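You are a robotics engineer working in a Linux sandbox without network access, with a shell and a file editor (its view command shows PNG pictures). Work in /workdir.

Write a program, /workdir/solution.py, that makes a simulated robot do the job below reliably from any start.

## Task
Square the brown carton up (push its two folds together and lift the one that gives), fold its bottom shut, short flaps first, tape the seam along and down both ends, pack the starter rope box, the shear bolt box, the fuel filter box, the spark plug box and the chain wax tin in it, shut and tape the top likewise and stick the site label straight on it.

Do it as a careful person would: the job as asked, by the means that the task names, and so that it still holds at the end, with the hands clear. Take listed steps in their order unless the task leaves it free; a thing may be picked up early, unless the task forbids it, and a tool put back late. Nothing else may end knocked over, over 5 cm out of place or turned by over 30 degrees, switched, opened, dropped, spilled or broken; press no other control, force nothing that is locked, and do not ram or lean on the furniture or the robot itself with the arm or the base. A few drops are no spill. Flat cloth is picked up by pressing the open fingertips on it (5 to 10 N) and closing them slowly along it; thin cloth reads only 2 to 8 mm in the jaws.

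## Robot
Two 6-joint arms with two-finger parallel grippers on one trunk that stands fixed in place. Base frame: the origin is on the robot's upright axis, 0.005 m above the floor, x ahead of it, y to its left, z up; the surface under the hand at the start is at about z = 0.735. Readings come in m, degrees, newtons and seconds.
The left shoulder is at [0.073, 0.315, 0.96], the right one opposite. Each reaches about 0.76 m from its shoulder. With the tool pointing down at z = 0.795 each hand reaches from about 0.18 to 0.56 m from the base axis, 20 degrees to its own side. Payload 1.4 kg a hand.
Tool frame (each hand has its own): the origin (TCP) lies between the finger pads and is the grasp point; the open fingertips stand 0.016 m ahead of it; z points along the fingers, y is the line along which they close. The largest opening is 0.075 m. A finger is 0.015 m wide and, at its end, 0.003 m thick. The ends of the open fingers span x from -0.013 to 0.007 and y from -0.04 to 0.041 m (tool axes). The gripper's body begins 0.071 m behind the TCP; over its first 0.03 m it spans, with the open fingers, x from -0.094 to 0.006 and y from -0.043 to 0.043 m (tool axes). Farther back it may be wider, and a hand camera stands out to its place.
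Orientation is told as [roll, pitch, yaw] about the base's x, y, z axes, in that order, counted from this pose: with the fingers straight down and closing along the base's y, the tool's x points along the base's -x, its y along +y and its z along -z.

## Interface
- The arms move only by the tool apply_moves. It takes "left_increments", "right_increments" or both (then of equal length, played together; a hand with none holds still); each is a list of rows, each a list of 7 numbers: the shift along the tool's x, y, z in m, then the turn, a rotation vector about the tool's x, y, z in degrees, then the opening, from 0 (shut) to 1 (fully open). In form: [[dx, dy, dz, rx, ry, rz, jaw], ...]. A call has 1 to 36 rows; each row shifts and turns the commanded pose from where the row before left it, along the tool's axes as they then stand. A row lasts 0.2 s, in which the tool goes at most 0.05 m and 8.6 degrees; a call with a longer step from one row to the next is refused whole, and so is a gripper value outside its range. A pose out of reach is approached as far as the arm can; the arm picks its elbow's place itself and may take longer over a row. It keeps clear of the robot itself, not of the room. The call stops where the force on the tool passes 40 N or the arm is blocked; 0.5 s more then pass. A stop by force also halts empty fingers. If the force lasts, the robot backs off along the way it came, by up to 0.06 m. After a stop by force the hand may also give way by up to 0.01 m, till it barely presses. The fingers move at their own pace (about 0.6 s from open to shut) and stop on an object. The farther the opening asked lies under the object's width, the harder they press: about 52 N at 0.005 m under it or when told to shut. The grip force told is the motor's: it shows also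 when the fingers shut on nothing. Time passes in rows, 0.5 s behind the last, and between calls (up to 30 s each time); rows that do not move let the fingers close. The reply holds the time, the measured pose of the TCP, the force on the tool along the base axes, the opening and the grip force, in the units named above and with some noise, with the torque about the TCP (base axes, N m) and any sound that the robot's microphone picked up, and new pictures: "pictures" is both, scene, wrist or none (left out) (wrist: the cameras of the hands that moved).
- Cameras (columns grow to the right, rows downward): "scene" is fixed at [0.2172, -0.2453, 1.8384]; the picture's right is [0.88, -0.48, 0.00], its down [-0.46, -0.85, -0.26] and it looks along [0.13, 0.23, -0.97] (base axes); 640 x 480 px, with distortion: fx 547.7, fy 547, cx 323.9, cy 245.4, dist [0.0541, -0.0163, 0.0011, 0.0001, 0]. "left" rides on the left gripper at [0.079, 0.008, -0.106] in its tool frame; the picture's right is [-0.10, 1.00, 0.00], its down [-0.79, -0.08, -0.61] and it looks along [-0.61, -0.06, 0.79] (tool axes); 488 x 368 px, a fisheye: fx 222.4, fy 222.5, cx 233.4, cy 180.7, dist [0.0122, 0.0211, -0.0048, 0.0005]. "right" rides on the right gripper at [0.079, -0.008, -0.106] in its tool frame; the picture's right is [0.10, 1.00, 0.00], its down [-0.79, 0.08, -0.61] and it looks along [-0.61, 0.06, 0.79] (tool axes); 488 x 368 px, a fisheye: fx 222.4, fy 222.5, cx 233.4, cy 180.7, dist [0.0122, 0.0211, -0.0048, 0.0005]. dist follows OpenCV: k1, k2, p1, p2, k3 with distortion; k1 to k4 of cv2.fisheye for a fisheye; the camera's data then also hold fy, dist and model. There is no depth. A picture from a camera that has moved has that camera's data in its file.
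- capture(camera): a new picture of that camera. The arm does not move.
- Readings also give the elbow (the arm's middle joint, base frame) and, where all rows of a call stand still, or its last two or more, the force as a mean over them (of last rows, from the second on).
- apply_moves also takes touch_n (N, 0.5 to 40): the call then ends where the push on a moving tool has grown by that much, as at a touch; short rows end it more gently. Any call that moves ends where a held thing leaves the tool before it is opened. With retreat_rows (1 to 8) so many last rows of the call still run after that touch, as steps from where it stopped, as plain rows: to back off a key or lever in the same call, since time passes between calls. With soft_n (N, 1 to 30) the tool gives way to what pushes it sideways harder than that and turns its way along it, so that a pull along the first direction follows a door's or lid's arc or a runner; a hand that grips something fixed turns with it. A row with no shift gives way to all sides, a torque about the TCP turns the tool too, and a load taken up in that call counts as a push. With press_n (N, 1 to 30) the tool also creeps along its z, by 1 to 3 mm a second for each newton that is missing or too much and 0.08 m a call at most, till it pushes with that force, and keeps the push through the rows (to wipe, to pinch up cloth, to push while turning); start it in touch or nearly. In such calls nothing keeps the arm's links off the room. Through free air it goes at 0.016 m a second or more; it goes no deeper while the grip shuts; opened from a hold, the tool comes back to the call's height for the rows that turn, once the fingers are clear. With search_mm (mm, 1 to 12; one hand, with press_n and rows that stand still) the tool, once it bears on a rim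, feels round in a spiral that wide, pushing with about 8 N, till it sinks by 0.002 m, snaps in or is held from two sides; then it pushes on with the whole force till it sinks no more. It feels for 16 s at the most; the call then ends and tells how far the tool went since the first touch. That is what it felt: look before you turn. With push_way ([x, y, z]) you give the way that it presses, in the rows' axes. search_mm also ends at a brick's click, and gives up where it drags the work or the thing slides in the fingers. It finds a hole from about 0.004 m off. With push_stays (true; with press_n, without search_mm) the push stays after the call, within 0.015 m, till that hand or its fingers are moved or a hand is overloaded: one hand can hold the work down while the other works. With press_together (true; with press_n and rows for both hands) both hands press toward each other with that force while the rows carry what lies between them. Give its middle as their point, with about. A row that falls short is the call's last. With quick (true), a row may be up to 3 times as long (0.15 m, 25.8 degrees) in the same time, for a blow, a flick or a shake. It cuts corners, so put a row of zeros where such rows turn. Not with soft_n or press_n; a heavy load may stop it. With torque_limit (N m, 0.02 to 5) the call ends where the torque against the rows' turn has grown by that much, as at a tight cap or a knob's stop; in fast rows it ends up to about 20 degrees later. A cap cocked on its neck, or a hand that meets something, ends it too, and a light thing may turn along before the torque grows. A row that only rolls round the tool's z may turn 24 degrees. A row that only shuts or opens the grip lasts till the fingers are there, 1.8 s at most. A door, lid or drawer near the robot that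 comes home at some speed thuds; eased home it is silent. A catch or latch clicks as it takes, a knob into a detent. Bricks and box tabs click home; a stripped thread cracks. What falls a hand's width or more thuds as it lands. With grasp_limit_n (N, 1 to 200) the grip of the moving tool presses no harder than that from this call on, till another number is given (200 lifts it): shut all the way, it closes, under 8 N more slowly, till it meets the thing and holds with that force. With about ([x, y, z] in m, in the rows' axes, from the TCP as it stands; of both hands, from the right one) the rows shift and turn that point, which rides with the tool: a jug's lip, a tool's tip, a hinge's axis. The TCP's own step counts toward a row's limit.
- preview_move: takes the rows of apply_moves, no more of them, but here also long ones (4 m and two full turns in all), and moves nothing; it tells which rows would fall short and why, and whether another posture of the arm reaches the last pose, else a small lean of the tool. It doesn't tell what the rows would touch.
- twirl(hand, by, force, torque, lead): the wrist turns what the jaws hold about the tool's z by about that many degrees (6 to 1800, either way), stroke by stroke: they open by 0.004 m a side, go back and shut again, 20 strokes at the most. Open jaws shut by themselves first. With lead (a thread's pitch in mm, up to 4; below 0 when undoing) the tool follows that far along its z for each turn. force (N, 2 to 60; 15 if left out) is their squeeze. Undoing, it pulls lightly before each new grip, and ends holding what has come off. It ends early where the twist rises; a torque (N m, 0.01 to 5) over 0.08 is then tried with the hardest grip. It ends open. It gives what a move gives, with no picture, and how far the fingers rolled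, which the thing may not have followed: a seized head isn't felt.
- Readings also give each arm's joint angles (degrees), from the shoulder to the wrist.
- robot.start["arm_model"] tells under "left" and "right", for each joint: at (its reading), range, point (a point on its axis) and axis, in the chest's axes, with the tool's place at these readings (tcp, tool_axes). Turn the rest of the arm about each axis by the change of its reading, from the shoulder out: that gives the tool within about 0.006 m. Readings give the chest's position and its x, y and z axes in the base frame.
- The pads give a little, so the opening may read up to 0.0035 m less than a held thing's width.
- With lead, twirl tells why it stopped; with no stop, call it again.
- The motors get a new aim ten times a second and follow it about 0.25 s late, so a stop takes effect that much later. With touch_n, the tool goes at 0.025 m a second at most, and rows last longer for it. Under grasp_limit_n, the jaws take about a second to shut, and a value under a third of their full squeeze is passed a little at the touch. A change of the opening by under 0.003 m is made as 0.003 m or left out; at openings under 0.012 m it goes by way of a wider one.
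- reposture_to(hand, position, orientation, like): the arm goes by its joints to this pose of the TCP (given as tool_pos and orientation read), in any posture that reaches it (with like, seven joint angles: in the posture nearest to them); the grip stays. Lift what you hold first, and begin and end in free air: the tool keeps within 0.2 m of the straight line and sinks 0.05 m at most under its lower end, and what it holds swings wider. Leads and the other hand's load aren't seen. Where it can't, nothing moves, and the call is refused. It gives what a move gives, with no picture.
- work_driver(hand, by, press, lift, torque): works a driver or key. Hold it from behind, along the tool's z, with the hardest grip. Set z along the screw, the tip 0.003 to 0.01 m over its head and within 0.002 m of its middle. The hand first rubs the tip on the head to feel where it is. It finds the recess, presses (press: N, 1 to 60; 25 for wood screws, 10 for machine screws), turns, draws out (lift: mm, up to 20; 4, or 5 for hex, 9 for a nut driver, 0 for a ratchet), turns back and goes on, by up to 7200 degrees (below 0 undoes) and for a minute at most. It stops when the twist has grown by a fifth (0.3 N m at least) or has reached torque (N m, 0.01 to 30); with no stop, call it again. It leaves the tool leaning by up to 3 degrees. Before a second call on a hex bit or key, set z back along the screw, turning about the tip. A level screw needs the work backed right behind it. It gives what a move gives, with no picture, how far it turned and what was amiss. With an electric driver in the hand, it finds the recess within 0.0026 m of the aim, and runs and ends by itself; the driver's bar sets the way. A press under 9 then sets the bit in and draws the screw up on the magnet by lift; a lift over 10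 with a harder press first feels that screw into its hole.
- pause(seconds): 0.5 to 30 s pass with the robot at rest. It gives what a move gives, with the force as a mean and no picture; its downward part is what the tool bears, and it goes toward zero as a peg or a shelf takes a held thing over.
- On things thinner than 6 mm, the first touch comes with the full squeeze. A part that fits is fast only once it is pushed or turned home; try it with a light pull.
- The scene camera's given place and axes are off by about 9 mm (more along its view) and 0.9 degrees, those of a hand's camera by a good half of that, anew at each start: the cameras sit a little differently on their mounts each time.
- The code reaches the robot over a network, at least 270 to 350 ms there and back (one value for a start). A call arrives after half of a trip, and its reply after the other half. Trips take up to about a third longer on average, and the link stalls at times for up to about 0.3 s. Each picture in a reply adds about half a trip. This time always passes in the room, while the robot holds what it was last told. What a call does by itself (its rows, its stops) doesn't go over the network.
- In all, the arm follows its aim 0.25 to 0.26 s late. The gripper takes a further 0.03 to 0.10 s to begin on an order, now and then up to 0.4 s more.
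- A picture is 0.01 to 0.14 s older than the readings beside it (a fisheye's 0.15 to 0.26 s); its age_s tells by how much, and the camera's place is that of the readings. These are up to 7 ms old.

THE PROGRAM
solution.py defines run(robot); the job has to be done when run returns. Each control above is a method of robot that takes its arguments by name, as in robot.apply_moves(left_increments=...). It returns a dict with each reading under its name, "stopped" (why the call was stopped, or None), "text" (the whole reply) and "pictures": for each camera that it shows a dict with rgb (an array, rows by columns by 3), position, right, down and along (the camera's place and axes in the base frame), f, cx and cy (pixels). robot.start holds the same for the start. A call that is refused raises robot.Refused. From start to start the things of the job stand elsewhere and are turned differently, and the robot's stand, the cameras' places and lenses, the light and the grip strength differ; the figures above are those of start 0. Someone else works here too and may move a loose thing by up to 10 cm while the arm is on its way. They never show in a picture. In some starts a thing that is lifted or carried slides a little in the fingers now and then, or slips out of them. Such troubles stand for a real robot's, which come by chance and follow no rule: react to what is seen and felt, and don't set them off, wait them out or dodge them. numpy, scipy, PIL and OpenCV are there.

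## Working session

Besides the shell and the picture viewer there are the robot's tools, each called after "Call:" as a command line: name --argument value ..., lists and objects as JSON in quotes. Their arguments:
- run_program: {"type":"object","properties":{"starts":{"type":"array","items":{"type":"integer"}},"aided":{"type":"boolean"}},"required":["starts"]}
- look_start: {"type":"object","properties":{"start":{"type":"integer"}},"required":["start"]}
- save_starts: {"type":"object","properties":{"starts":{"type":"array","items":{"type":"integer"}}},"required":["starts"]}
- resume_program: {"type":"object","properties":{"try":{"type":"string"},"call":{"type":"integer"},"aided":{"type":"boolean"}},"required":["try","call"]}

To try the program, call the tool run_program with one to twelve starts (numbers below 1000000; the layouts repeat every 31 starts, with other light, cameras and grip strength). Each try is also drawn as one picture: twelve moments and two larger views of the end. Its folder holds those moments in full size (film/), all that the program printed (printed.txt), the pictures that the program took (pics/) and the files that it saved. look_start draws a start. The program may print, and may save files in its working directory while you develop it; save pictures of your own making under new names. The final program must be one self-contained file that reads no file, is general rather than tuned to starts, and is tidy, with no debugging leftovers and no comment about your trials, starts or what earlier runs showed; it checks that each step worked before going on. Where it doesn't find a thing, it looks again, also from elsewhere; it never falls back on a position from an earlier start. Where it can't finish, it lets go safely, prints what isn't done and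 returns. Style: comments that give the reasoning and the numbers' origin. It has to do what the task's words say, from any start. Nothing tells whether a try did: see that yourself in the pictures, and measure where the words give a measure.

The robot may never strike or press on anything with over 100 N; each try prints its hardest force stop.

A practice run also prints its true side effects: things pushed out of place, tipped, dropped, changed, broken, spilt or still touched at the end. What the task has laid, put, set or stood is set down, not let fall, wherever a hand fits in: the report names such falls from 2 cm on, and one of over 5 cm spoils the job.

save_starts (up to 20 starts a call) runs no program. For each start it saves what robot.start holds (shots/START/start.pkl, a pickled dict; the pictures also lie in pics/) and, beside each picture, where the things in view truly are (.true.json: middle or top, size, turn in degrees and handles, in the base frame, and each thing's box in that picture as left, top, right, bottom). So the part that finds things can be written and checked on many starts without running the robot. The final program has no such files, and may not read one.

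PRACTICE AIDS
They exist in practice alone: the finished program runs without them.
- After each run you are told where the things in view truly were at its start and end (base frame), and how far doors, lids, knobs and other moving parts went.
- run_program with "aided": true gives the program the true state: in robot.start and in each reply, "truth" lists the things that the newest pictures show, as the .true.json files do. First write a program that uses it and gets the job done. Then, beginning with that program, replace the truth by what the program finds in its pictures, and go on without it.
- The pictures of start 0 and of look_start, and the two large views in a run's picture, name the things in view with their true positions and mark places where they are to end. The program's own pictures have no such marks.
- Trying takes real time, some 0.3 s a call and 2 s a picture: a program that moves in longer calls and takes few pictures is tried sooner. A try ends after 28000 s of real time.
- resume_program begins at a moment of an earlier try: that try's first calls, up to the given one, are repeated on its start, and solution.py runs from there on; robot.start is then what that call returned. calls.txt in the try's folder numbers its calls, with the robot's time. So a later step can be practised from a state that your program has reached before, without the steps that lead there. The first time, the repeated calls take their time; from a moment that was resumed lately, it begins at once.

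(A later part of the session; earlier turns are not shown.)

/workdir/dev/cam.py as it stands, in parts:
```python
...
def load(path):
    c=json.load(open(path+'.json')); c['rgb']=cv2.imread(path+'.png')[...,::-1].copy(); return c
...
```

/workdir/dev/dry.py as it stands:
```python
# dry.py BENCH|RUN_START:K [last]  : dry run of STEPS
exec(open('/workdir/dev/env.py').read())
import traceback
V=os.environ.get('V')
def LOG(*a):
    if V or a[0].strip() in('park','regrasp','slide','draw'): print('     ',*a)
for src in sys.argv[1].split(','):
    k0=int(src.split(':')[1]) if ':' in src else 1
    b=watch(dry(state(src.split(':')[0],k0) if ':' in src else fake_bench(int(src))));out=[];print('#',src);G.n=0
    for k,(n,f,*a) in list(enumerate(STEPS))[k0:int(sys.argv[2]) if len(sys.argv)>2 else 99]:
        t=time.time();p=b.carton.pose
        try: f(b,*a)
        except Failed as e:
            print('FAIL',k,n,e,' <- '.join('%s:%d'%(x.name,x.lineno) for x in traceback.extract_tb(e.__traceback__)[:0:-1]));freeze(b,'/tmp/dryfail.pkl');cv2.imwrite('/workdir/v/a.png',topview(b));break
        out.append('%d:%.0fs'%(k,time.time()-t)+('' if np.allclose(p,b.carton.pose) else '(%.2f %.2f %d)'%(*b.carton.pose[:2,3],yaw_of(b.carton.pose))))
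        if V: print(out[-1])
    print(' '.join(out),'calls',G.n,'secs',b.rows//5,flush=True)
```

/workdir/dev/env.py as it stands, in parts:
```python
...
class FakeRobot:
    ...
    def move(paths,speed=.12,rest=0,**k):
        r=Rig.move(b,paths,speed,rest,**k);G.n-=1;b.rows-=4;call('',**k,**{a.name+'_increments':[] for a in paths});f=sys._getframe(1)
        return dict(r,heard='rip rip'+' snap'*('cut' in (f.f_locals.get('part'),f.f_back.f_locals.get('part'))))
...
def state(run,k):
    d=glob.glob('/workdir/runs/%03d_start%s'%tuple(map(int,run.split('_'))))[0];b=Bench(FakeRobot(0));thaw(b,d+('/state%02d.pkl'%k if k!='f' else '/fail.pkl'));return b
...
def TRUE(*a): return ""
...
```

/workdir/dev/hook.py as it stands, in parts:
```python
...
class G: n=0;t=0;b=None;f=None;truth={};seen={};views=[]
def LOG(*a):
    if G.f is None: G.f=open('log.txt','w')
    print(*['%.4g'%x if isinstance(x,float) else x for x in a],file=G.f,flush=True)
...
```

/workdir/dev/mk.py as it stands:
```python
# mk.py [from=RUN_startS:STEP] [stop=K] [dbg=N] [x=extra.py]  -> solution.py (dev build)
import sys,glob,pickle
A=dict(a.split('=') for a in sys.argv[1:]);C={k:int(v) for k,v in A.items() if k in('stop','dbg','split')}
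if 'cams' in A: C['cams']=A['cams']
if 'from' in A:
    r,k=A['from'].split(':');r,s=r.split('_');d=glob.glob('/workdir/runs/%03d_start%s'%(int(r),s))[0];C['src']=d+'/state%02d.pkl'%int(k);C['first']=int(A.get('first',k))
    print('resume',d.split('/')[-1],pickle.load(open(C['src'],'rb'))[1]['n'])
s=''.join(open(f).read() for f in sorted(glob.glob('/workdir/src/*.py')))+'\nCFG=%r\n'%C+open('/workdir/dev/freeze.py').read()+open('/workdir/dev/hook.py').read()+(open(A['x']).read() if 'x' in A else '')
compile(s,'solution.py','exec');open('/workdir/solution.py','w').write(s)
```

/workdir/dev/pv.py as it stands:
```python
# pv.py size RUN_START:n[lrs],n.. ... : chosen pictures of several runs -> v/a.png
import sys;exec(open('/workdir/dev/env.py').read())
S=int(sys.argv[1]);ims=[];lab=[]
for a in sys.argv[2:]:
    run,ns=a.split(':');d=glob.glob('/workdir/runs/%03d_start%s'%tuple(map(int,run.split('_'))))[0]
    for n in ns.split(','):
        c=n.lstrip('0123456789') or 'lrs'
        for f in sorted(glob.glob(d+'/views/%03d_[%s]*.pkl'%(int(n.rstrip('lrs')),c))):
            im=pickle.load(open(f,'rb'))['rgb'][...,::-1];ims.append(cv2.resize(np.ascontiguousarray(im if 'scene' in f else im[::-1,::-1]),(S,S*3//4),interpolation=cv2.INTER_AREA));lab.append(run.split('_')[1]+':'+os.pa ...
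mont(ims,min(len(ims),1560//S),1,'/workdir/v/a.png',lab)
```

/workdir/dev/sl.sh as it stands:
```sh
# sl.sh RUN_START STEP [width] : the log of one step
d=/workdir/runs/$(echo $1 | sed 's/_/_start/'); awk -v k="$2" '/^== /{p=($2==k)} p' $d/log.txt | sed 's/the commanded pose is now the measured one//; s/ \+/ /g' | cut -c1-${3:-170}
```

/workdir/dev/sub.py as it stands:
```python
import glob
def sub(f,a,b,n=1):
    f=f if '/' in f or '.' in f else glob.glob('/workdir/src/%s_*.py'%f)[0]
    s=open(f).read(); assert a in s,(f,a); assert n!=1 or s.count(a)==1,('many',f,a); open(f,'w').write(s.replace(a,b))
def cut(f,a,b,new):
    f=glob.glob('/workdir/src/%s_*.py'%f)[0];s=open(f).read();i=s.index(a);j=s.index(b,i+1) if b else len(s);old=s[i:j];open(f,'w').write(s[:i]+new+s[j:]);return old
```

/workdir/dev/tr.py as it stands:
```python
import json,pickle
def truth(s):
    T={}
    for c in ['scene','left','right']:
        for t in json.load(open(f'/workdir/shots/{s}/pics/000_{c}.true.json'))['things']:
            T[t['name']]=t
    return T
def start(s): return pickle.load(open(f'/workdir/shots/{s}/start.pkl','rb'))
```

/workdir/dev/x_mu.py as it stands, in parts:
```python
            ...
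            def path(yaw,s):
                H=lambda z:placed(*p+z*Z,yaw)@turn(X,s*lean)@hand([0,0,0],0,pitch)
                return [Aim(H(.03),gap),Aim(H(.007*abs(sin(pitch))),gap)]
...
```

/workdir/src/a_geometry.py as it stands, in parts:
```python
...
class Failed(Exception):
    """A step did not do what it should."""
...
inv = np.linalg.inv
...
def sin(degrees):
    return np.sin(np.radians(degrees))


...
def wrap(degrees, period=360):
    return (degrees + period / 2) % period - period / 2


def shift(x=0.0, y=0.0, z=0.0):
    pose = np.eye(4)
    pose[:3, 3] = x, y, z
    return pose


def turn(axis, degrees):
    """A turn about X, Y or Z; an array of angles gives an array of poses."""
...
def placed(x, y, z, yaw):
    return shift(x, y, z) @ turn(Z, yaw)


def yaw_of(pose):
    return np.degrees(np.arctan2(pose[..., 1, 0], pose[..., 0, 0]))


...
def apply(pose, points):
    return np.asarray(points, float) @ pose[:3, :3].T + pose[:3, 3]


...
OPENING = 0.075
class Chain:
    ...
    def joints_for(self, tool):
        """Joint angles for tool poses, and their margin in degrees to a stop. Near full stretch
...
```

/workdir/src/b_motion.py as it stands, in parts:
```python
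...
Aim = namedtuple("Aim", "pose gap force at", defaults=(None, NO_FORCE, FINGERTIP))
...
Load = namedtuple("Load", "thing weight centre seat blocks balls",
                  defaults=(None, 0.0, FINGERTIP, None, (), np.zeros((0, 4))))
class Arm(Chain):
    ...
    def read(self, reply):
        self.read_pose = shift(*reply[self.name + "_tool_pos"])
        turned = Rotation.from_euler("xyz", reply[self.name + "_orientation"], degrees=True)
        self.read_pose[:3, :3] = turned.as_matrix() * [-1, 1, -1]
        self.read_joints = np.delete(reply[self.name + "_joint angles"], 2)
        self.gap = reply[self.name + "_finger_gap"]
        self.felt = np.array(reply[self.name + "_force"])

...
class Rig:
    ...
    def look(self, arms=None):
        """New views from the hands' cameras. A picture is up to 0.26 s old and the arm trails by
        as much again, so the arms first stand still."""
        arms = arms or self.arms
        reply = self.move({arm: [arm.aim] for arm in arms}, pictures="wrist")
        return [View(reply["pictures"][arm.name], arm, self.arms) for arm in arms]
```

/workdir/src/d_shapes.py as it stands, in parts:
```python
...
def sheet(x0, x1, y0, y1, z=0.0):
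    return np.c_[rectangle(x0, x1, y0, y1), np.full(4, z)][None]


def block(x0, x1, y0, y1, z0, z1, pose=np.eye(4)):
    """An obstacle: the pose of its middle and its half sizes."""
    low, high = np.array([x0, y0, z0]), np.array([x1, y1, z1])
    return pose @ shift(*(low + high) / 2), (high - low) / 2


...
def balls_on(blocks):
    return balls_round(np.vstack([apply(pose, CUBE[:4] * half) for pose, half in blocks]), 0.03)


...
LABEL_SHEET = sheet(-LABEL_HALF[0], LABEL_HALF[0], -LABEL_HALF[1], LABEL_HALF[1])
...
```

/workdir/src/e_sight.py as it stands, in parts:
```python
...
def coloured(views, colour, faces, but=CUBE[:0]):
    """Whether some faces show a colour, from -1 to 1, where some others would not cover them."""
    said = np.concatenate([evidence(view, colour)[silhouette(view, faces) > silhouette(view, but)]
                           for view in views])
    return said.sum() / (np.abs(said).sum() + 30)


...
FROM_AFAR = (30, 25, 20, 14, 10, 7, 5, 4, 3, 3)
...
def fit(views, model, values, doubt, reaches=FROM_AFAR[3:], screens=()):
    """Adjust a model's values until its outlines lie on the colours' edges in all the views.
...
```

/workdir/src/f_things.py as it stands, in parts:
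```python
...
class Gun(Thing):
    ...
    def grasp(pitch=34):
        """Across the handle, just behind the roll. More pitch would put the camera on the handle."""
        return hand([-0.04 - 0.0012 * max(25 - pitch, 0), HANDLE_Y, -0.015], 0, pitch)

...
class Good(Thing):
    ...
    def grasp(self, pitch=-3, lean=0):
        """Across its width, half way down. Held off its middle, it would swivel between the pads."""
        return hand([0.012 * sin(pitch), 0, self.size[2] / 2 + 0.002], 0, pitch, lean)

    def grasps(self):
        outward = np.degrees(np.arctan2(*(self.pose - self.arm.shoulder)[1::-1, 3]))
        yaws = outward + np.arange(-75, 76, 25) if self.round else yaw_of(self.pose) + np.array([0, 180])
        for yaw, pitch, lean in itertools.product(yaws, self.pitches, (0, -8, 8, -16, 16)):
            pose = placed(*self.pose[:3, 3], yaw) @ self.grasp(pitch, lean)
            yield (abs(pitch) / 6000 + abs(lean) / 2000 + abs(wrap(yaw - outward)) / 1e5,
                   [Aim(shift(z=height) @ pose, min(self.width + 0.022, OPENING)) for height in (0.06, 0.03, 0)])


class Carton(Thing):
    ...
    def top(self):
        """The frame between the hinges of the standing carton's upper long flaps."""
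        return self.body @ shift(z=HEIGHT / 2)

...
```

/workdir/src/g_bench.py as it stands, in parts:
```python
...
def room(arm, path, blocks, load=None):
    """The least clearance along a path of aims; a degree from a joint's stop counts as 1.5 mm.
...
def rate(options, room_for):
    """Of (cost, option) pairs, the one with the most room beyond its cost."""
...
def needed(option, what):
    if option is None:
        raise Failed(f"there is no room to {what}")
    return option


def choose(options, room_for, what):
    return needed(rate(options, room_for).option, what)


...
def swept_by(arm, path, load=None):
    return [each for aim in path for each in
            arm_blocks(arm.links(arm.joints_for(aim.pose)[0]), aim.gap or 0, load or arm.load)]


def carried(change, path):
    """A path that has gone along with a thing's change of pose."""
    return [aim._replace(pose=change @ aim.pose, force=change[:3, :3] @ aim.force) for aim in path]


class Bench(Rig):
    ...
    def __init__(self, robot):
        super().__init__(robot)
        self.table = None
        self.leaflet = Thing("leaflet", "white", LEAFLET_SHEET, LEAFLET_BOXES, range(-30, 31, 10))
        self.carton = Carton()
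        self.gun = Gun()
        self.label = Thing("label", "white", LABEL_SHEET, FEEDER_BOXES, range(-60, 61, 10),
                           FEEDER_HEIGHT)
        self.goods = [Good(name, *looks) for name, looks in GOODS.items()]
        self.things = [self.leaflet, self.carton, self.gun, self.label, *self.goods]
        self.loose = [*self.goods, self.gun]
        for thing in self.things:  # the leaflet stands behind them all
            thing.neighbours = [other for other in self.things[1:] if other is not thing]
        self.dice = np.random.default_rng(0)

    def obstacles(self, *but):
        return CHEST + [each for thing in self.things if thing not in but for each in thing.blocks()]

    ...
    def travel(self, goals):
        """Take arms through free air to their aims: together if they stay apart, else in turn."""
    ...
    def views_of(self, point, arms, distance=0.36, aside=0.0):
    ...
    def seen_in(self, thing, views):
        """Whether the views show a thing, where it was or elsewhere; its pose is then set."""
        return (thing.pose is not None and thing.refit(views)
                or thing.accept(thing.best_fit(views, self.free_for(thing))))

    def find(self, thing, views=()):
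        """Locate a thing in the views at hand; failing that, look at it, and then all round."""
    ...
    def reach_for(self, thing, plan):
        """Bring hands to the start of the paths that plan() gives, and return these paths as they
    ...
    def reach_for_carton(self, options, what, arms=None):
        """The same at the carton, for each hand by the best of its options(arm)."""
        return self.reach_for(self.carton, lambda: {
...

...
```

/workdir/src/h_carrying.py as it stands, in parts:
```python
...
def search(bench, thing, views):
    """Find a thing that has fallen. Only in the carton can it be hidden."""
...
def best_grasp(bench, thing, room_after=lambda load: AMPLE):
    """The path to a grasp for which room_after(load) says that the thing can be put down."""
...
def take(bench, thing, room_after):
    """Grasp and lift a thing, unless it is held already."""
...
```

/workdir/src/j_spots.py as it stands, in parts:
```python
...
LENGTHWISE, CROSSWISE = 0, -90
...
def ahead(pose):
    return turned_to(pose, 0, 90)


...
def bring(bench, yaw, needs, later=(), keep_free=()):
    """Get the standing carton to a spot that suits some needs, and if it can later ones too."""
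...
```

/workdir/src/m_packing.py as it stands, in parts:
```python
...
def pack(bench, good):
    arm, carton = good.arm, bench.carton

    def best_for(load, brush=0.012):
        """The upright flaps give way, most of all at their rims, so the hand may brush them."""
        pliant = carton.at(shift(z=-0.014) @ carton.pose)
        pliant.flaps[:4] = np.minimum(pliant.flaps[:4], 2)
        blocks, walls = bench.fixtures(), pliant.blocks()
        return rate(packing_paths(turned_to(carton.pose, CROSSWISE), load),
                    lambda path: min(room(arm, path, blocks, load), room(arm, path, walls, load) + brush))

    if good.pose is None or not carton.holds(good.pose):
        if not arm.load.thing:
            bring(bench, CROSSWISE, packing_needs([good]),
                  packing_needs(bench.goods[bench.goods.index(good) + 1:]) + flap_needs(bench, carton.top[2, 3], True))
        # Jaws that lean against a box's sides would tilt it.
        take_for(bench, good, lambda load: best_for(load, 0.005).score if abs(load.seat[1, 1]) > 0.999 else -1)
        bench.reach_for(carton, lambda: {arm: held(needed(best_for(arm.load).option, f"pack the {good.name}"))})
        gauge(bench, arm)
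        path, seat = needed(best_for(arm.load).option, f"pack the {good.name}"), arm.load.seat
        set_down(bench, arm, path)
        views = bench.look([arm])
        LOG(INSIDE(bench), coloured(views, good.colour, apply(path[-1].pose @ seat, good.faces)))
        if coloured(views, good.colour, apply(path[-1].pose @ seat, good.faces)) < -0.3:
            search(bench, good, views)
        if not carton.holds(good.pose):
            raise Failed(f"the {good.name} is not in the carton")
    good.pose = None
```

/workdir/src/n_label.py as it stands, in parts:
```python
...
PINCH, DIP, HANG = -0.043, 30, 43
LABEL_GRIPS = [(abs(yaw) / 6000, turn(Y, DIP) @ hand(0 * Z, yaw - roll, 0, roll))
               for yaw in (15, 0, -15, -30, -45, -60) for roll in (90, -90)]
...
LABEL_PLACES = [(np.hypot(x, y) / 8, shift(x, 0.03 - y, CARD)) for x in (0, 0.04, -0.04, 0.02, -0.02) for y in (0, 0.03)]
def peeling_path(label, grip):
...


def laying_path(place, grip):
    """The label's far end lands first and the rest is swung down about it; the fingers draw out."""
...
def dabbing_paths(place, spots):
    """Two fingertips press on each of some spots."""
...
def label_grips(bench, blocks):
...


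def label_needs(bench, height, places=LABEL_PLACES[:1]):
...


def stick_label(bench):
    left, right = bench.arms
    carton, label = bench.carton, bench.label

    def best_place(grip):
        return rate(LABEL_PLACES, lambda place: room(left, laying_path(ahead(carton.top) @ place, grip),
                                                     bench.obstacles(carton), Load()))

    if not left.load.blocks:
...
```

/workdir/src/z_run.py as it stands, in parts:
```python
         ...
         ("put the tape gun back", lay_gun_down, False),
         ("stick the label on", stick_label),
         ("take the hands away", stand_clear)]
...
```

```bash
cd /workdir && python3 dev/pv.py 390 117_3:298l,307 117_8:299 117_10:300r; grep -h "site label" runs/117_start3/log.txt | head -2 | cut -c1-200; python3 - <<'E'
import sys;sys.path.insert(0,'/workdir/dev')
from tr import truth
print([truth(s)['site label']['yaw']+90 for s in (3,8,10)])
E
```

```text
  label Fit(values=array([ 0.006, -0.001, -0.006,  4.116]), match=np.float64(1.0), shown=np.float64(397.34194513777635), doubt=array([0.001, 0.001, 0.001, 1.066])) 4.626 {'name': 'site label', 'centre
[16.0, 13.0, -11.0]
```

View /workdir/v/a.png

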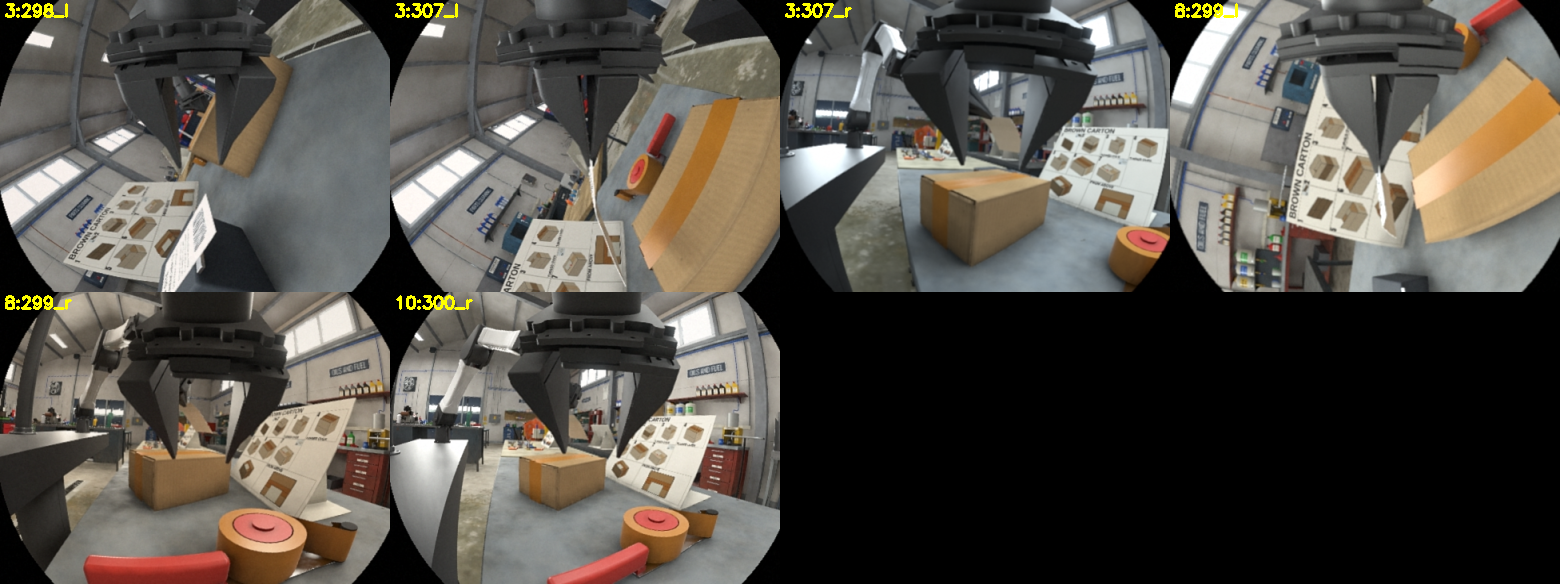

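```bash
cd /workdir && python3 - <<'E'
exec(open('/workdir/dev/sub.py').read())
s=open('src/n_label.py').read()
s=s[:s.index('def stick_label')]+'''def lay_label(bench):
    """The right hand holds the label's middle down while the left one comes off its glue."""
    left, right = bench.arms
    carton, label = bench.carton, bench.label

    def best_hold(place, grip):
        blocks, lay = bench.obstacles(carton), laying_path(ahead(carton.top) @ place, grip)
        spare, beside = room(left, lay, blocks, Load()), swept_by(left, lay[4:5], Load())
        return rate(dabbing_paths(ahead(carton.top) @ place, [(0.038, 0), (0.002, 0)]), lambda path: min(
            spare, room(right, path, blocks), 3 * room(right, path[:9], beside)) if spare > 0 else spare)

    def best_place(grip):
        return rate(LABEL_PLACES, lambda place: best_hold(place, grip).room)

    if bench.label_place is not None:
        return
    if not left.load.blocks:
        bench.loose = []  # the gun is back in its place
        bring(bench, LENGTHWISE, label_needs(bench, carton.top[2, 3], LABEL_PLACES[:6:2]))
        grip = choose(label_grips(bench, bench.obstacles(label)), lambda grip: best_place(grip).room, "take the label")
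        path = bench.reach_for(label, lambda: {left: peeling_path(label, grip)})[left]
        bench.move({left: path[:3]}, speed=0.05)
        bench.move({left: [path[2]._replace(gap=0)]}, grasp_limit_n=20)
        bench.move({left: path[3:]}, speed=0.04)
        if coloured(bench.look([left]), "white", apply(label.pose, sheet(0, 0.05, -0.03, 0.03))) > 0.5:
            raise Failed("the label is still on the feeder")
        hanging = [block(0, 0.1, -0.04, 0.04, -0.01, 0.01, inv(grip) @ turn(Y, HANG))]
        left.load = Load(seat=inv(grip), blocks=hanging, balls=balls_on(hanging))
        LOG('  label grip', [k for k, (_, each) in enumerate(LABEL_GRIPS) if each is grip], best_place(grip)[1])
    grip = inv(left.load.seat)
    place = needed(best_place(grip).option, "lay the label")
    hold = carried(inv(ahead(carton.top)), best_hold(place, grip).option)
    bench.find(carton, bench.views_of(carton.top[:3, 3], [right], 0.33, 15))
    lay = bench.reach_for(carton, lambda: {left: laying_path(ahead(carton.top) @ place, grip)})[left]
    hold = carried(ahead(carton.top), hold)
    bench.move({left: lay[:5]}, speed=0.05)
    left.load, bench.label_place = Load(), place
    try:
        bench.travel({right: hold[0]})
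        bench.move({right: hold[:11]}, speed=0.05)
    finally:
        bench.move({left: lay[5:]}, speed=0.04)
    bench.move({right: hold[11:]}, speed=0.05)


def see_label(bench):
    """Find the label on the carton's top; returns how far it is askew."""
    carton = bench.carton
    views = bench.views_of(carton.top[:3, 3], bench.arms, 0.33)
    bench.find(carton, views)
    found = fit(views, lambda v: {"white": apply(ahead(carton.top) @ bench.label_place @ placed(*v), LABEL_SHEET)},
                [0, 0, 0, 0], [0.02, 0.02, 0.005, 10], FROM_AFAR)
    LOG('  label', found[:3], G.truth.get('site label', {}).get('yaw'), TRUE()[-28:])
    if found.match < 0.4:
        raise Failed("the label is not to be seen on the carton")
    bench.label_place = bench.label_place @ placed(*found.values * [1, 1, 0, 1])
    return abs(yaw_of(bench.label_place))


def press_label(bench):
    see_label(bench)
    spots = list(itertools.product((-0.038, 0, 0.038), (0, -0.024, 0.024)))
    bench.move(bench.reach_for_carton(lambda arm: dabbing_paths(ahead(bench.carton.top) @ bench.label_place, spots),
                                      "press the label on", [bench.right]), speed=0.05)
    if (askew := see_label(bench)) > 5:
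        print(f"The label is {askew:.0f} degrees askew.")
'''
open('src/n_label.py','w').write(s)
sub('g','''        self.goods = [Good''','''        self.label_place = None  # on the carton's top, once it is laid
        self.goods = [Good''')
sub('z','''         ("stick the label on", stick_label),''','''         ("lay the label on", lay_label),
         ("press it down", press_label),''')
sub('m','''            search(bench, good, views)''','''            bench.seen_in(good, views)  # hidden by the others, unless it is seen elsewhere''')
E
sh dev/sl.sh 117_9 8 150 | head -50; cat dev/freeze.py | head -30
```

```text
== 8 pack the starter rope box #143 t=524 cpu=93
 spot [ 0.38 -0.075] -96 0.007908 
 fit #146 carton [ 0.419 -0.149] [174 89 5 2 1 2] m0.88 1132 d[ 1 -2 0] bbf=90 lw=91 brown=[0.432, -0.074] -5
 > astride #147 t=538 |l e[0 0 1] 0d F[ 3 -1 1] g74 |r e[-2 -2 0] 0d F[0 0 2] g40 bbf=90 lw=91 brown=[0.432, -0.074] -5
 > pinched #148 t=541 |l e[0 0 1] 0d F[2 0 1] g74 |r e[-2 -2 -3] 0d F[-1 0 1] g2 bbf=90 lw=91 brown=[0.434, -0.076] -7
 fit #150 carton [ 0.379 -0.074] [-97 89 4 3 0 5] m0.78 1204 d[ 0 4 -1] lw=91 rbf=95 brown=[0.308, -0.066] 83
 spot [ 0.379 -0.074] -97 0.008 here
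 regrasp starter rope box
 fit #152 starter rope box [0.672 0.343] [95] m0.92 334 d[12 10 1] 
 FAILED #152 there is no room to take the starter rope box
 spot [ 0.379 -0.074] -97 0.008 here
 fit #156 starter rope box [0.657 0.334] [95] m0.95 242 d[-15 -9 0] 
 fit #158 starter rope box [0.659 0.332] [96] m0.94 301 d[ 2 -2 1] 
 draw starter rope box
 fit #160 starter rope box [0.611 0.328] [96] m1.00 266 d[2 1 1] 
 regrasp starter rope box
 fit #162 starter rope box [0.613 0.329] [95] m1.00 389 d[ 2 0 -1] 
 take starter rope box |l e[3 1 5] 1d F[-1 0 2] g0
 FAILED #165 the grasp missed the starter rope box
 spot [ 0.379 -0.074] -97 0.008 here
 regrasp starter rope box
 fit #169 starter rope box [0.644 0.334] [96] m1.00 373 d[30 6 0] 
 FAILED #169 the starter rope box is not where the hands expect it
 spot [ 0.379 -0.074] -97 0.008 here
 regrasp starter rope box
 fit #174 starter rope box [0.645 0.334] [96] m1.00 396 d[1 0 0] 
 take starter rope box |l e[ 3 -3 5] 2d F[-4 -1 2] g0
 FAILED #177 the grasp missed the starter rope box
take:1521 <- put:1591 <- take_for:1634 <- pack:2377 <- <lambda>:2531 <- persist:1459 <- run:2637
 > fail #180 t=632 |l e[-2 -1 -2] 0d F[6 0 0] g75 |r e[-2 -1 -1] 1d F[3 1 1] g39 bbf=90 lw=91 brown=[0.308, -0.066] 83
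import pickle,io,time,os,glob
def _pack(x,b):
    if isinstance(x,Thing): return ('@thing',b.things.index(x))
    if isinstance(x,Arm): return ('@arm',b.arms.index(x))
    if isinstance(x,(Aim,Load)): return ('@'+type(x).__name__,tuple(_pack(y,b) if isinstance(y,Thing) else y for y in x))
    if isinstance(x,list): return [_pack(y,b) for y in x]
    return x
def _unpack(x,b):
    if isinstance(x,list): return [_unpack(y,b) for y in x]
    if isinstance(x,tuple) and len(x)==2 and isinstance(x[0],str) and x[0][0]=='@':
        return b.things[x[1]] if x[0]=='@thing' else b.arms[x[1]] if x[0]=='@arm' else Aim(*x[1]) if x[0]=='@Aim' else Load(b.gun if x[1][0] else None,*x[1]) if len(x[1])==5 else Load(_unpack(x[1][0],b),*x[1][1:])
    return x
def freeze(b,f,**more):
    pickle.dump(([{k:_pack(v,b) for k,v in o.__dict__.items() if k not in('robot','neighbours') and not callable(v)} for o in [b]+b.arms+b.things],more),open(f,'wb'))
def thaw(b,f):
    S,more=pickle.load(open(f,'rb'))
    for o,d in zip([b]+b.arms+b.things,S): o.__dict__.update({k:_unpack(v,b) for k,v in d.items() if k not in('faces','boxes','colour','middle','weight','centre') and (isinstance(o,Carton) or k!='yaws')})
    return more
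```

```bash
cd /workdir && grep -n "^GOODS" -A4 src/d_shapes.py; cat > /tmp/a.py <<'E'
exec(open('/workdir/dev/env.py').read())
b=state('117_9','f');g=b.goods[0];g.take([.613,.329,95])
p=best_grasp(b,g);T=inv(g.pose)@p[-1].pose;print(T, b.left.joints_for(p[-1].pose))
E
python3 /tmp/a.py; grep -h "  take" runs/11[17]_*/log.txt | sed 's/ \+/ /g' | sed 's/.*e\[ *\([-0-9]*\) \([-0-9]*\) \([-0-9]*\)\].*/\3/' | sort -n | uniq -c | tr '\n' ';'
```

```text
150:GOODS = {"starter rope box": ("blue", (0.08, 0.054, 0.024)),
151-         "shear bolt box": ("red", (0.07, 0.048, 0.03)),
152-         "fuel filter box": ("green", (0.078, 0.04, 0.038)),
153-         "spark plug box": ("yellow", (0.088, 0.026, 0.026)),
154-         "chain wax tin": ("orange", (0.054, 0.054, 0.035))}
[[ 1.     0.005 -0.017  0.   ]
 [-0.    -0.961 -0.276  0.004]
 [-0.017  0.276 -0.961  0.029]
 [ 0.     0.     0.     1.   ]] (array([  1.844,  57.841,  66.952,  39.875,  90.935, -83.148]), np.float64(21.836516723731236))
      1 -6;      5 -5;     10 -4;      9 -3;     29 -2;     18 -1;      7 0;      5 1;      2 5;
```

```bash
cd /workdir && python3 - <<'E'
exec(open('/workdir/dev/sub.py').read())
sub('f','''        for yaw, pitch, lean in itertools.product(yaws, self.pitches, (0, -8, 8, -16, 16)):
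            pose = placed(*self.pose[:3, 3], yaw) @ self.grasp(pitch, lean)
            yield (abs(pitch) / 6000 + abs(lean) / 2000 + abs(wrap(yaw - outward)) / 1e5,
                   [Aim(shift(z=height) @ pose, min(self.width + 0.022, OPENING)) for height in (0.06, 0.03, 0)])
''','''        gap = min(self.width + 0.022, OPENING)
        for yaw, pitch, lean in itertools.product(yaws, self.pitches, (0, -8, 8, -16, 16)):
            rise = gap / 2 * abs(sin(lean))  # of one open finger, while the other sinks as much
            pose = placed(*self.pose[:2, 3], -rise, yaw) @ self.grasp(pitch, lean)
            if 4 * rise < self.size[2] + 0.004:
                yield (abs(pitch) / 6000 + abs(lean) / 2000 + abs(wrap(yaw - outward)) / 1e5,
                       [Aim(shift(z=height) @ pose, gap) for height in (0.06, 0.03, 0)])
''')
E
sh dev/sl.sh 117_9 1 220 | head -20; cat src/i_squaring.py
```

```text
== 1 square the carton up #18 t=48 cpu=12
 slide [ 0. 0. -0.]
 park tape gun
 fit #20 tape gun [ 0.481 -0.385] [-12] m0.78 579 d[1 0 0] 
 take tape gun |r e[-3 2 -2] 0d F[-1 0 1] g21
 down |r e[-1 0 1] 0d F[0 0 0] g21
 fit #27 tape gun [ 0.367 -0.526] [-72] m0.73 485 d[ 3 -2 0] 
 fit #29 carton [ 0.449 -0.146] [-66 1 0 0 1 -1] m0.97 973 d[-1 2 0] brown=[0.425, -0.078] -67
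 !! #35 {'stopped': 'stopped in row 1 (right hand): the force on the tool passed its limit at 40 N (the readings are from after the stop); '} |l e[-3 3 -2] 1d F[-1 4 3] g0 |r e[-13 10 -9] 3d F[ 0 -2 0] g70
 FAILED #37 a move ended early (stopped in row 1 (right hand): the force on the tool passed its limit at 40 N (the readings are from after the stop); )
 slide [0. 0. 0.]
 fit #41 carton [ 0.436 -0.122] [-68 7 0 1 2 0] m0.97 940 d[-13 24 -1] lw=8 brown=[0.413, -0.054] -68
 fit #43 carton [ 0.436 -0.121] [-67 7 0 1 2 2] m0.91 865 d[0 1 0] lw=8 brown=[0.413, -0.054] -68
gave True 11 |l e[-5 2 -4] 1d F[-6 9 12] g0 |r e[-22 23 -7] 7d F[ 3 -6 3] g70
 fit #51 carton [ 0.448 -0.154] [-68 84 0 1 1 1] m0.85 914 d[-8 7 -2] lw=87 brown=[0.452, -0.148] -68


# ---------------------------------------------------------------- squaring the carton up

# The carton lies on one long wall. Its left fold stays on the table; the right one rises. Shut
# fingertips hardly slide on card or table, so they land first, push only then, and follow the card.
FLAT = LONG + SHORT + CARD
# As the tube goes over to the left it is slid to the right, so that it stays above where it lay.
SLIDE = 0.085
NEARLY_FLAT = 18  # up to this angle the tube opens only under a hard push
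SQUARE_ENOUGH = 77  # from here the short flaps push the walls square as they go down
# A crease springs back by some 50 degrees: from 135 to about square. The stages give the corner's
# angle, the share of the slide, and how hard the right fold is pushed to the left and down.
SQUARING = [(42, 0, 10, 2.8), (55, 0, 7, 2.5), (70, 0, 4.5, 2), (80, 0, 4, 2), (88, 0.4, 3.5, 2),
            (100, 1, 3, 2), (107, 1, 3, 7), (120, 1, 2, 8), *[(145, 1, 1, 9)] * 12, (120, 1, 0, 3), (100, 1, 0, 0)]


def diagonal(corner):
    """From the left fold's hinge to the right one's."""
    return np.array([LONG + SHORT * cos(corner), 0, SHORT * sin(corner)])


def left_fold(pose, corner=2):
    """A frame on the table under the lying carton's left fold, x to the right and y away."""
    return pose @ shift(-diagonal(corner)[0] / 2)


def off(aim, way, force=NO_FORCE):
    """An aim moved some way; it pushes only if a force is given."""
    return Aim(shift(*way) @ aim.pose, aim.gap, force, aim.at)


def touching(frame, place, attitude, point=FINGERTIP, force=NO_FORCE, gap=0.0):
    """The aim that puts a point of the fingers at a place, all told in a frame."""
    return Aim(frame @ shift(*place - apply(attitude, point)) @ attitude, gap, frame[:3, :3] @ force,
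               np.array(point))


def squaring_paths(frame, goal, corner, arm):
    """On the flat carton a push has a lever of only 3 mm to open it, and none at all if it bears on
    the card's outer edges. So each hand pokes its fold with one corner of its tips, tilted such that
    this is as high as the hinge when they stand on the table: 4 mm on the left, 9 mm on the right.
    The right hand is open, so that its other finger can bear down on the tube once it leans over."""
    stages = [(max(angle, corner), between(frame, goal, share), np.array([push, 0, press]))
              for angle, share, push, press in SQUARING]

    def stopping(pitch, lean):
        def at(there, x, z, force=NO_FORCE):
            return touching(there, [x, 0, z], hand(0 * Z, 103, pitch, lean), [0.006, -0.002, TIP], force)
        # The tips stand on the table while the wall is a ramp; later the hand draws back from it.
        x = -0.004 - CARD * sin(corner)
        return [at(frame, x, 0.08), *[at(frame, x, 0.003)] * 2,
                *(at(there, x, 0.003, push[0] * (X - Z) / 2 - 2 * Z) if angle < 80 else
                  at(there, -0.007 - 0.0024 * max(angle - 100, 0), 0.012, push[0] * X * (angle < 110))
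                  for angle, there, push in stages), at(goal, -0.04, 0.07)]

    def pushing(pitch, lean):
        gap = 0.017 / sin(lean) / cos(pitch)  # the upper tip is 17 mm higher than the lower one

        def at(there, angle, x, z=0.0, force=NO_FORCE):
            return touching(there, diagonal(angle) + [x, 0, CARD * (angle < NEARLY_FLAT) + z],
                            hand(0 * Z, 103, pitch, lean), [-0.009, -gap / 2, TIP], force, gap)
        flat = corner < NEARLY_FLAT
        return [at(frame, corner, 0.012, 0.08), at(frame, 2, 0.007) if flat else at(frame, corner, 0.019),
                at(frame, corner, -0.008 * flat),
                *(at(there, angle, 0, 0, -push) for angle, there, push in stages),
                at(goal, 80, 0.03, 0.05)]

    if arm.side > 0:
        paths = [stopping(pitch, -44) for pitch in (20, 10, 30, 40)]
    else:
        paths = [pushing(*tilt) for tilt in ((32, 24), (34, 17), (29, 30))]
    return [(k / 1000, path) for k, path in enumerate(paths)]


def sliding_paths(start, end, arm):
    """A fingertip grips the card about three times as well as the table does."""
    for pitch, out, far in itertools.product((20, 30, 40, 5), (0.15, 0.11), (-0.03, 0.03)):
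        def on(frame, height, force=NO_FORCE):
            return touching(frame, [-out * arm.side, far, 0.013 + height], hand(0 * Z, 90, pitch), force=force)
        drag = 1.2 * unit(change_of(start, end)[:3]) - 2 * Z
        yield abs(pitch - 20) / 1e4 + (0.15 - out) / 50, [
            on(start, 0.09), on(start, 0), on(start, 0, -2 * Z), on(end, 0, drag), on(end, 0), on(end, 0.07)]


def squaring_needs(bench):
    fold = left_fold(np.eye(4))
    return [Need(arm, squaring_paths(fold, fold @ shift(SLIDE), 2, arm)) for arm in bench.arms]


def place_to_square_up(bench):
    """Where the flat carton should lie for both hands to have room at its folds, and one to raise it."""
    carton, blocks, across = bench.carton, bench.fixtures(), turn(Z, CROSSWISE)
    tube = carton.at(left_fold(across) @ shift(SLIDE + LONG / 2))
    tube.corner = 90
    needs = squaring_needs(bench)
    pinches = [Need(arm, [(cost, carried(inv(across), path[:7]))
                          for cost, path in raising_paths(tube, ahead(tube.pose), arm)]) for arm in bench.arms]

    def room_for(pose):
        # The near flaps may hang over the table's edge, but not the walls.
        spare = standing_room(bench, carton, [pose], overhang=0.055)[0] + 0.005
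        if spare > 0:
            spare = min(spare, room_at(pose, needs, blocks) - 0.003)
        return min(spare, max(room_at(pose, [need], blocks) for need in pinches)) if spare > 0 else spare

    changes = itertools.product(np.arange(-5, 6) * 0.02, np.arange(-5, 3) * 0.025, (0, -8, 8))
    return choose([(np.hypot(x, y) / 50 + abs(yaw) / 8000 + 0.004 * bool(x or y or yaw),
                    carton.pose @ placed(x, y, 0, yaw)) for x, y, yaw in changes], room_for,
                  "square the carton up")


def make_room(bench):
    """Put aside what lies round the carton, and slide it to where it can be squared up."""
    carton = bench.carton
    for _ in range(4):
        pose = place_to_square_up(bench)
        LOG('  slide', change_of(carton.pose, pose)[[0, 1, 5]])
        make_way(bench, [hull(carton, pose, -0.003)], pose, squaring_needs(bench))
        if np.allclose(pose, carton.pose):
            return
        bench.move(bench.reach_for_carton(lambda arm: sliding_paths(carton.pose, pose, arm),
                                        "slide the carton"), speed=0.06)
        carton.pose = pose
        bench.find(carton, bench.look())


def break_open(bench, stop, poke):
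    """Push the flat carton's folds together and lift the right one. The card first comes up as one
    stiff plate, and gives at 12 to 20 N. Tells whether it did."""
    left, right = bench.arms
    way = bench.carton.pose[:3, :3]
    bench.move({arm: [arm.aim._replace(force=-3.5 * Z)] for arm in bench.arms})
    poke = off(poke, (right.pose - right.aim.pose)[2, 3] * Z, way @ [-2, 0, -1])
    bench.move({right: [off(poke, 0.015 * way[:, 0]), poke]}, speed=0.02)

    def squeeze(*stages):
        """The left tips bear on the table, whose friction takes half the push."""
        bench.move({left: [stop._replace(force=way @ (force * (X - Z) / 2 - 2 * Z)) for _, force in stages],
                    right: [off(poke, way @ (fold - flat), -force * way @ unit(fold))
                            for fold, force in stages]}, speed=0.05)
        return norm(left.tip - right.tip)

    flat = diagonal(bench.carton.corner)
    raised = unit(diagonal(36)) * norm(flat)
    rigid = squeeze((flat, 6), (raised, 7))
    gave = any(squeeze((raised, force)) < rigid - 0.008 for force in range(11, 27, 3))
    LOG('gave', gave, norm(bench.right.aim.force), STATE(bench))
    if not gave:
        squeeze((raised, 7), (flat, 6), (flat, 0))
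    return gave


def square_up(bench):
    """Open the tube, and bend it so far past square that it springs back to square."""
    carton = bench.carton
    if carton.corner < AJAR:
        make_room(bench)
    goal = left_fold(carton.pose, carton.corner) @ shift(SLIDE * (carton.corner < 45))
    paths = bench.reach_for_carton(
        lambda arm: squaring_paths(left_fold(carton.pose, carton.corner), goal, carton.corner, arm),
        "square the carton up")
    bench.move({arm: path[:2] for arm, path in paths.items()}, speed=0.06, grasp_limit_n=200)
    flat = carton.corner < NEARLY_FLAT
    if not flat or break_open(bench, *(path[2] for path in paths.values())):
        bench.move({arm: path[2 + flat:] for arm, path in paths.items()}, speed=0.06)
        carton.corner, carton.pose = 85, goal @ shift(diagonal(85)[0] / 2)
    else:
        bench.move({arm: path[1::-1] for arm, path in paths.items()}, speed=0.06)
    bench.find(carton, bench.look())
    if carton.corner < SQUARE_ENOUGH:
        raise Failed("the carton does not stay square")
```

```bash
cd /workdir && (V=1 python3 dev/dry.py 117_5:17,117_3:17,117_8:17 & V=1 python3 dev/dry.py 117_1:10,117_9:8 12; wait) 2>&1 | cut -c1-150 | grep -v "down\|take\|^ *-1$"
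```

```text
# 117_5:17
        spot [0.437 0.022] 21 0.015 here
        label grip [2] 0.012866872121806004
17:4s
        label (array([0., 0., 0., 0.]), 1, 999) None 
        label (array([0., 0., 0., 0.]), 1, 999) None 
18:2s
19:0s
17:4s 18:2s 19:0s calls 22 secs 103
# 117_1:10
        spot [0.42 0.05] -84 0.008 
        spot [0.42 0.05] -83 0.008 here
        draw fuel filter box
        regrasp fuel filter box
10:6s(0.42 0.05 -83)
        spot [0.42 0.05] -83 0.008 here
        regrasp spark plug box
11:3s
10:6s(0.42 0.05 -83) 11:3s calls 37 secs 109
# 117_3:17
        spot [ 0.414 -0.066] 21 0.013713601353895398 here
        label grip [8] 0.013713601353895398
17:3s
        label (array([0., 0., 0., 0.]), 1, 999) None 
        label (array([0., 0., 0., 0.]), 1, 999) None 
18:1s
19:0s
17:3s 18:1s 19:0s calls 22 secs 99
# 117_8:17
        spot [ 0.416 -0.067] 21 0.014569790871183735 here
        label grip [2] 0.014569790871183784
17:2s
        label (array([0., 0., 0., 0.]), 1, 999) None 
        label (array([0., 0., 0., 0.]), 1, 999) None 
18:1s
19:0s
17:2s 18:1s 19:0s calls 22 secs 102
# 117_9:8
        spot [ 0.38  -0.075] -96 0.007908206947075325 
        spot [ 0.38  -0.075] -96 0.007918481675326472 here
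        draw starter rope box
        regrasp starter rope box
8:5s(0.38 -0.08 -96)
        spot [ 0.38  -0.075] -96 0.007381197172112564 here
9:3s
        spot [0.4   0.025] -96 0.008 
        park fuel filter box
        park spark plug box
        spot [0.4   0.025] -95 0.008 here
10:7s(0.40 0.03 -95)
        spot [0.4   0.025] -95 0.008 here
11:2s
8:5s(0.38 -0.08 -96) 9:3s 10:7s(0.40 0.03 -95) 11:2s calls 65 secs 200
```

```bash
cd /workdir && python3 dev/mk.py dbg=0 && cat dev/hook.py | sed -n 1,79p | cut -c1-220
```

```text
# ======== dev hook
np.set_printoptions(precision=3,suppress=True,linewidth=220)
class G: n=0;t=0;b=None;f=None;truth={};seen={};views=[]
def LOG(*a):
    if G.f is None: G.f=open('log.txt','w')
    print(*['%.4g'%x if isinstance(x,float) else x for x in a],file=G.f,flush=True)
def TRUE():
    S=G.seen
    return ' '.join('%s=%d'%(''.join(w[0] for w in n.split()),t['now']) for n,t in sorted(S.items()) if 'now' in t and abs(t['now'])>2 and n not in('back wall','right wall'))+''.join(' %s=%s %d'%(n[:5],S[n]['centre'][:2]
def STATE(b,arms=None):
    return ' '.join('|%s e%s %.0fd F%s g%d'%(a.name[0],((apply(a.pose,a.aim.at)-apply(a.aim.pose,a.aim.at))*1e3).round().astype(int),norm(change_of(a.pose,a.aim.pose)[3:]),a.felt.round().astype(int),a.gap*1e3) for a in a
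def DBG(tag,level=1):
    b=G.b
    if level<=CFG.get('dbg',1):
        r=_call(b,'apply_moves',**{a.name+'_increments':[[0]*6+[float(a.aim.gap/OPENING)]] for a in b.arms},pictures=CFG.get('cams','both'))
        for a in b.arms:
            if a.name in r['pictures']: View(r['pictures'][a.name],a,b.arms)
    LOG('  >',tag,'#%d t=%.0f'%(G.n,G.t),STATE(b),TRUE())
_call0=Rig.call
def _call(s,control,**k):
    G.n+=1
    r=_call0(s,control,**k);G.t=r['t']
    G.seen={t['name'].replace('brown carton ',''):t for t in r.get('truth',[])};G.truth.update(G.seen)
    odd={a:v for a,v in r.items() if not a.startswith(('left_','right_','chest','left joints','right joints','stopped ')) and a not in('t','text','truth','pictures','stops so far') and v}
    if 'scene' in (r.get('pictures') or {}): os.makedirs('views',exist_ok=True);pickle.dump(dict(r['pictures']['scene']),open('views/%03d_scene.pkl'%G.n,'wb'))
    if odd and list(odd)!=['heard'] or 'thud' in str(odd): LOG('  !! #%d'%G.n,odd,STATE(s))
    return r
Rig.call=_call
_move=Rig.move
def _mv(s,paths,speed=.12,rest=0,**k):
    n=CFG.get('split',0);L=max(map(len,paths.values()))
    if not n or speed>.2 or L<=n: return _move(s,paths,speed,rest,**k)
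    h=''
    for i in range(0,L,n):
        r=_move(s,{a:p[i:i+n] or p[-1:] for a,p in paths.items()},speed,rest*(i+n>=L),**k);h+=r['heard'];DBG('%d/%d'%(min(i+n,L),L))
    return dict(r,heard=h)
Rig.move=_mv
_vinit=View.__init__
def _vi(s,*a):
    _vinit(s,*a);s.n=G.n;os.makedirs('views',exist_ok=True)
    pickle.dump(dict(s.__dict__,arm=s.arm.name,loads={a.name:tuple(x)[1:] for a,x in s.loads.items()},states={a.name:x for a,x in s.states.items()}),open('views/%03d_%s.pkl'%(G.n,s.arm.name),'wb'))
View.__init__=_vi
_acc=Thing.accept
def _ac(s,f):
    old=s.pose;r=_acc(s,f)
    if G.n>18 or not r: LOG('  fit #%d'%G.n,s.name,'' if r else 'NO',f.values[:2],np.round(f.values[2:]).astype(int),'m%.2f %d'%(f.match,f.shown),'' if old is None else 'd%s'%np.round(np.r_[(f.values[:2]-old[:2,3])*1e3,w
    return r
Thing.accept=_ac
_finit=Failed.__init__
def _fi(s,*a):
    _finit(s,*a);LOG('  FAILED #%d'%G.n,*a);G.lost=getattr(G,'lost',0)+('nowhere' in a[0])
    if G.lost>1: raise KeyError('lost')
Failed.__init__=_fi
def run(robot):
    import traceback
    first=0;src=CFG.get('src')
    if src:
        class R0: start=pickle.load(open('/workdir/shots/0/start.pkl','rb'))
        b=Bench(R0);b.robot=robot;m=thaw(b,src);G.n=m['n'];first=CFG['first'];G.truth=m.get('truth',{})
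    else: b=Bench(robot)
    G.b=b
    try:
        for k,(name,step,*ar) in enumerate(STEPS):
            if k<first: continue
            freeze(b,'state%02d.pkl'%k,n=G.n,truth=G.truth)
            if k>=CFG.get('stop',99): break
            LOG('== %d %s #%d t=%.0f cpu=%.0f'%(k,name,G.n,G.t,time.process_time()));persist(step,b,*ar)
        else: freeze(b,'state%02d.pkl'%(k+1),n=G.n,truth=G.truth)
        if 'extra' in globals(): extra(b);freeze(b,'state99.pkl',n=G.n,truth=G.truth)
        LOG('== END #%d t=%.0f'%(G.n,G.t))
    except Exception as e:
        LOG(traceback.format_exc() if not isinstance(e,Failed) and getattr(G,"lost",0)<2 else ' <- '.join('%s:%d'%(x.name,x.lineno) for x in traceback.extract_tb(e.__traceback__)[::-1]));freeze(b,'fail.pkl',n=G.n,truth=G
        CFG['dbg']=9;DBG('fail')
def peek(b,arm,P,ways):
    for yaw,pitch,d in ways:
        aim=Aim(hand(P,yaw,pitch)@turn(Y,-20)@shift(z=-d)@turn(Y,20)@shift(*FINGERTIP-arm.mount[:3,3]),0)
        if room(arm,[aim],b.obstacles()+b.other_arm(arm))>.005: b.travel({arm:aim});b.look([arm]);LOG('peek',G.n,yaw,pitch,d);return
    LOG('no peek')
```

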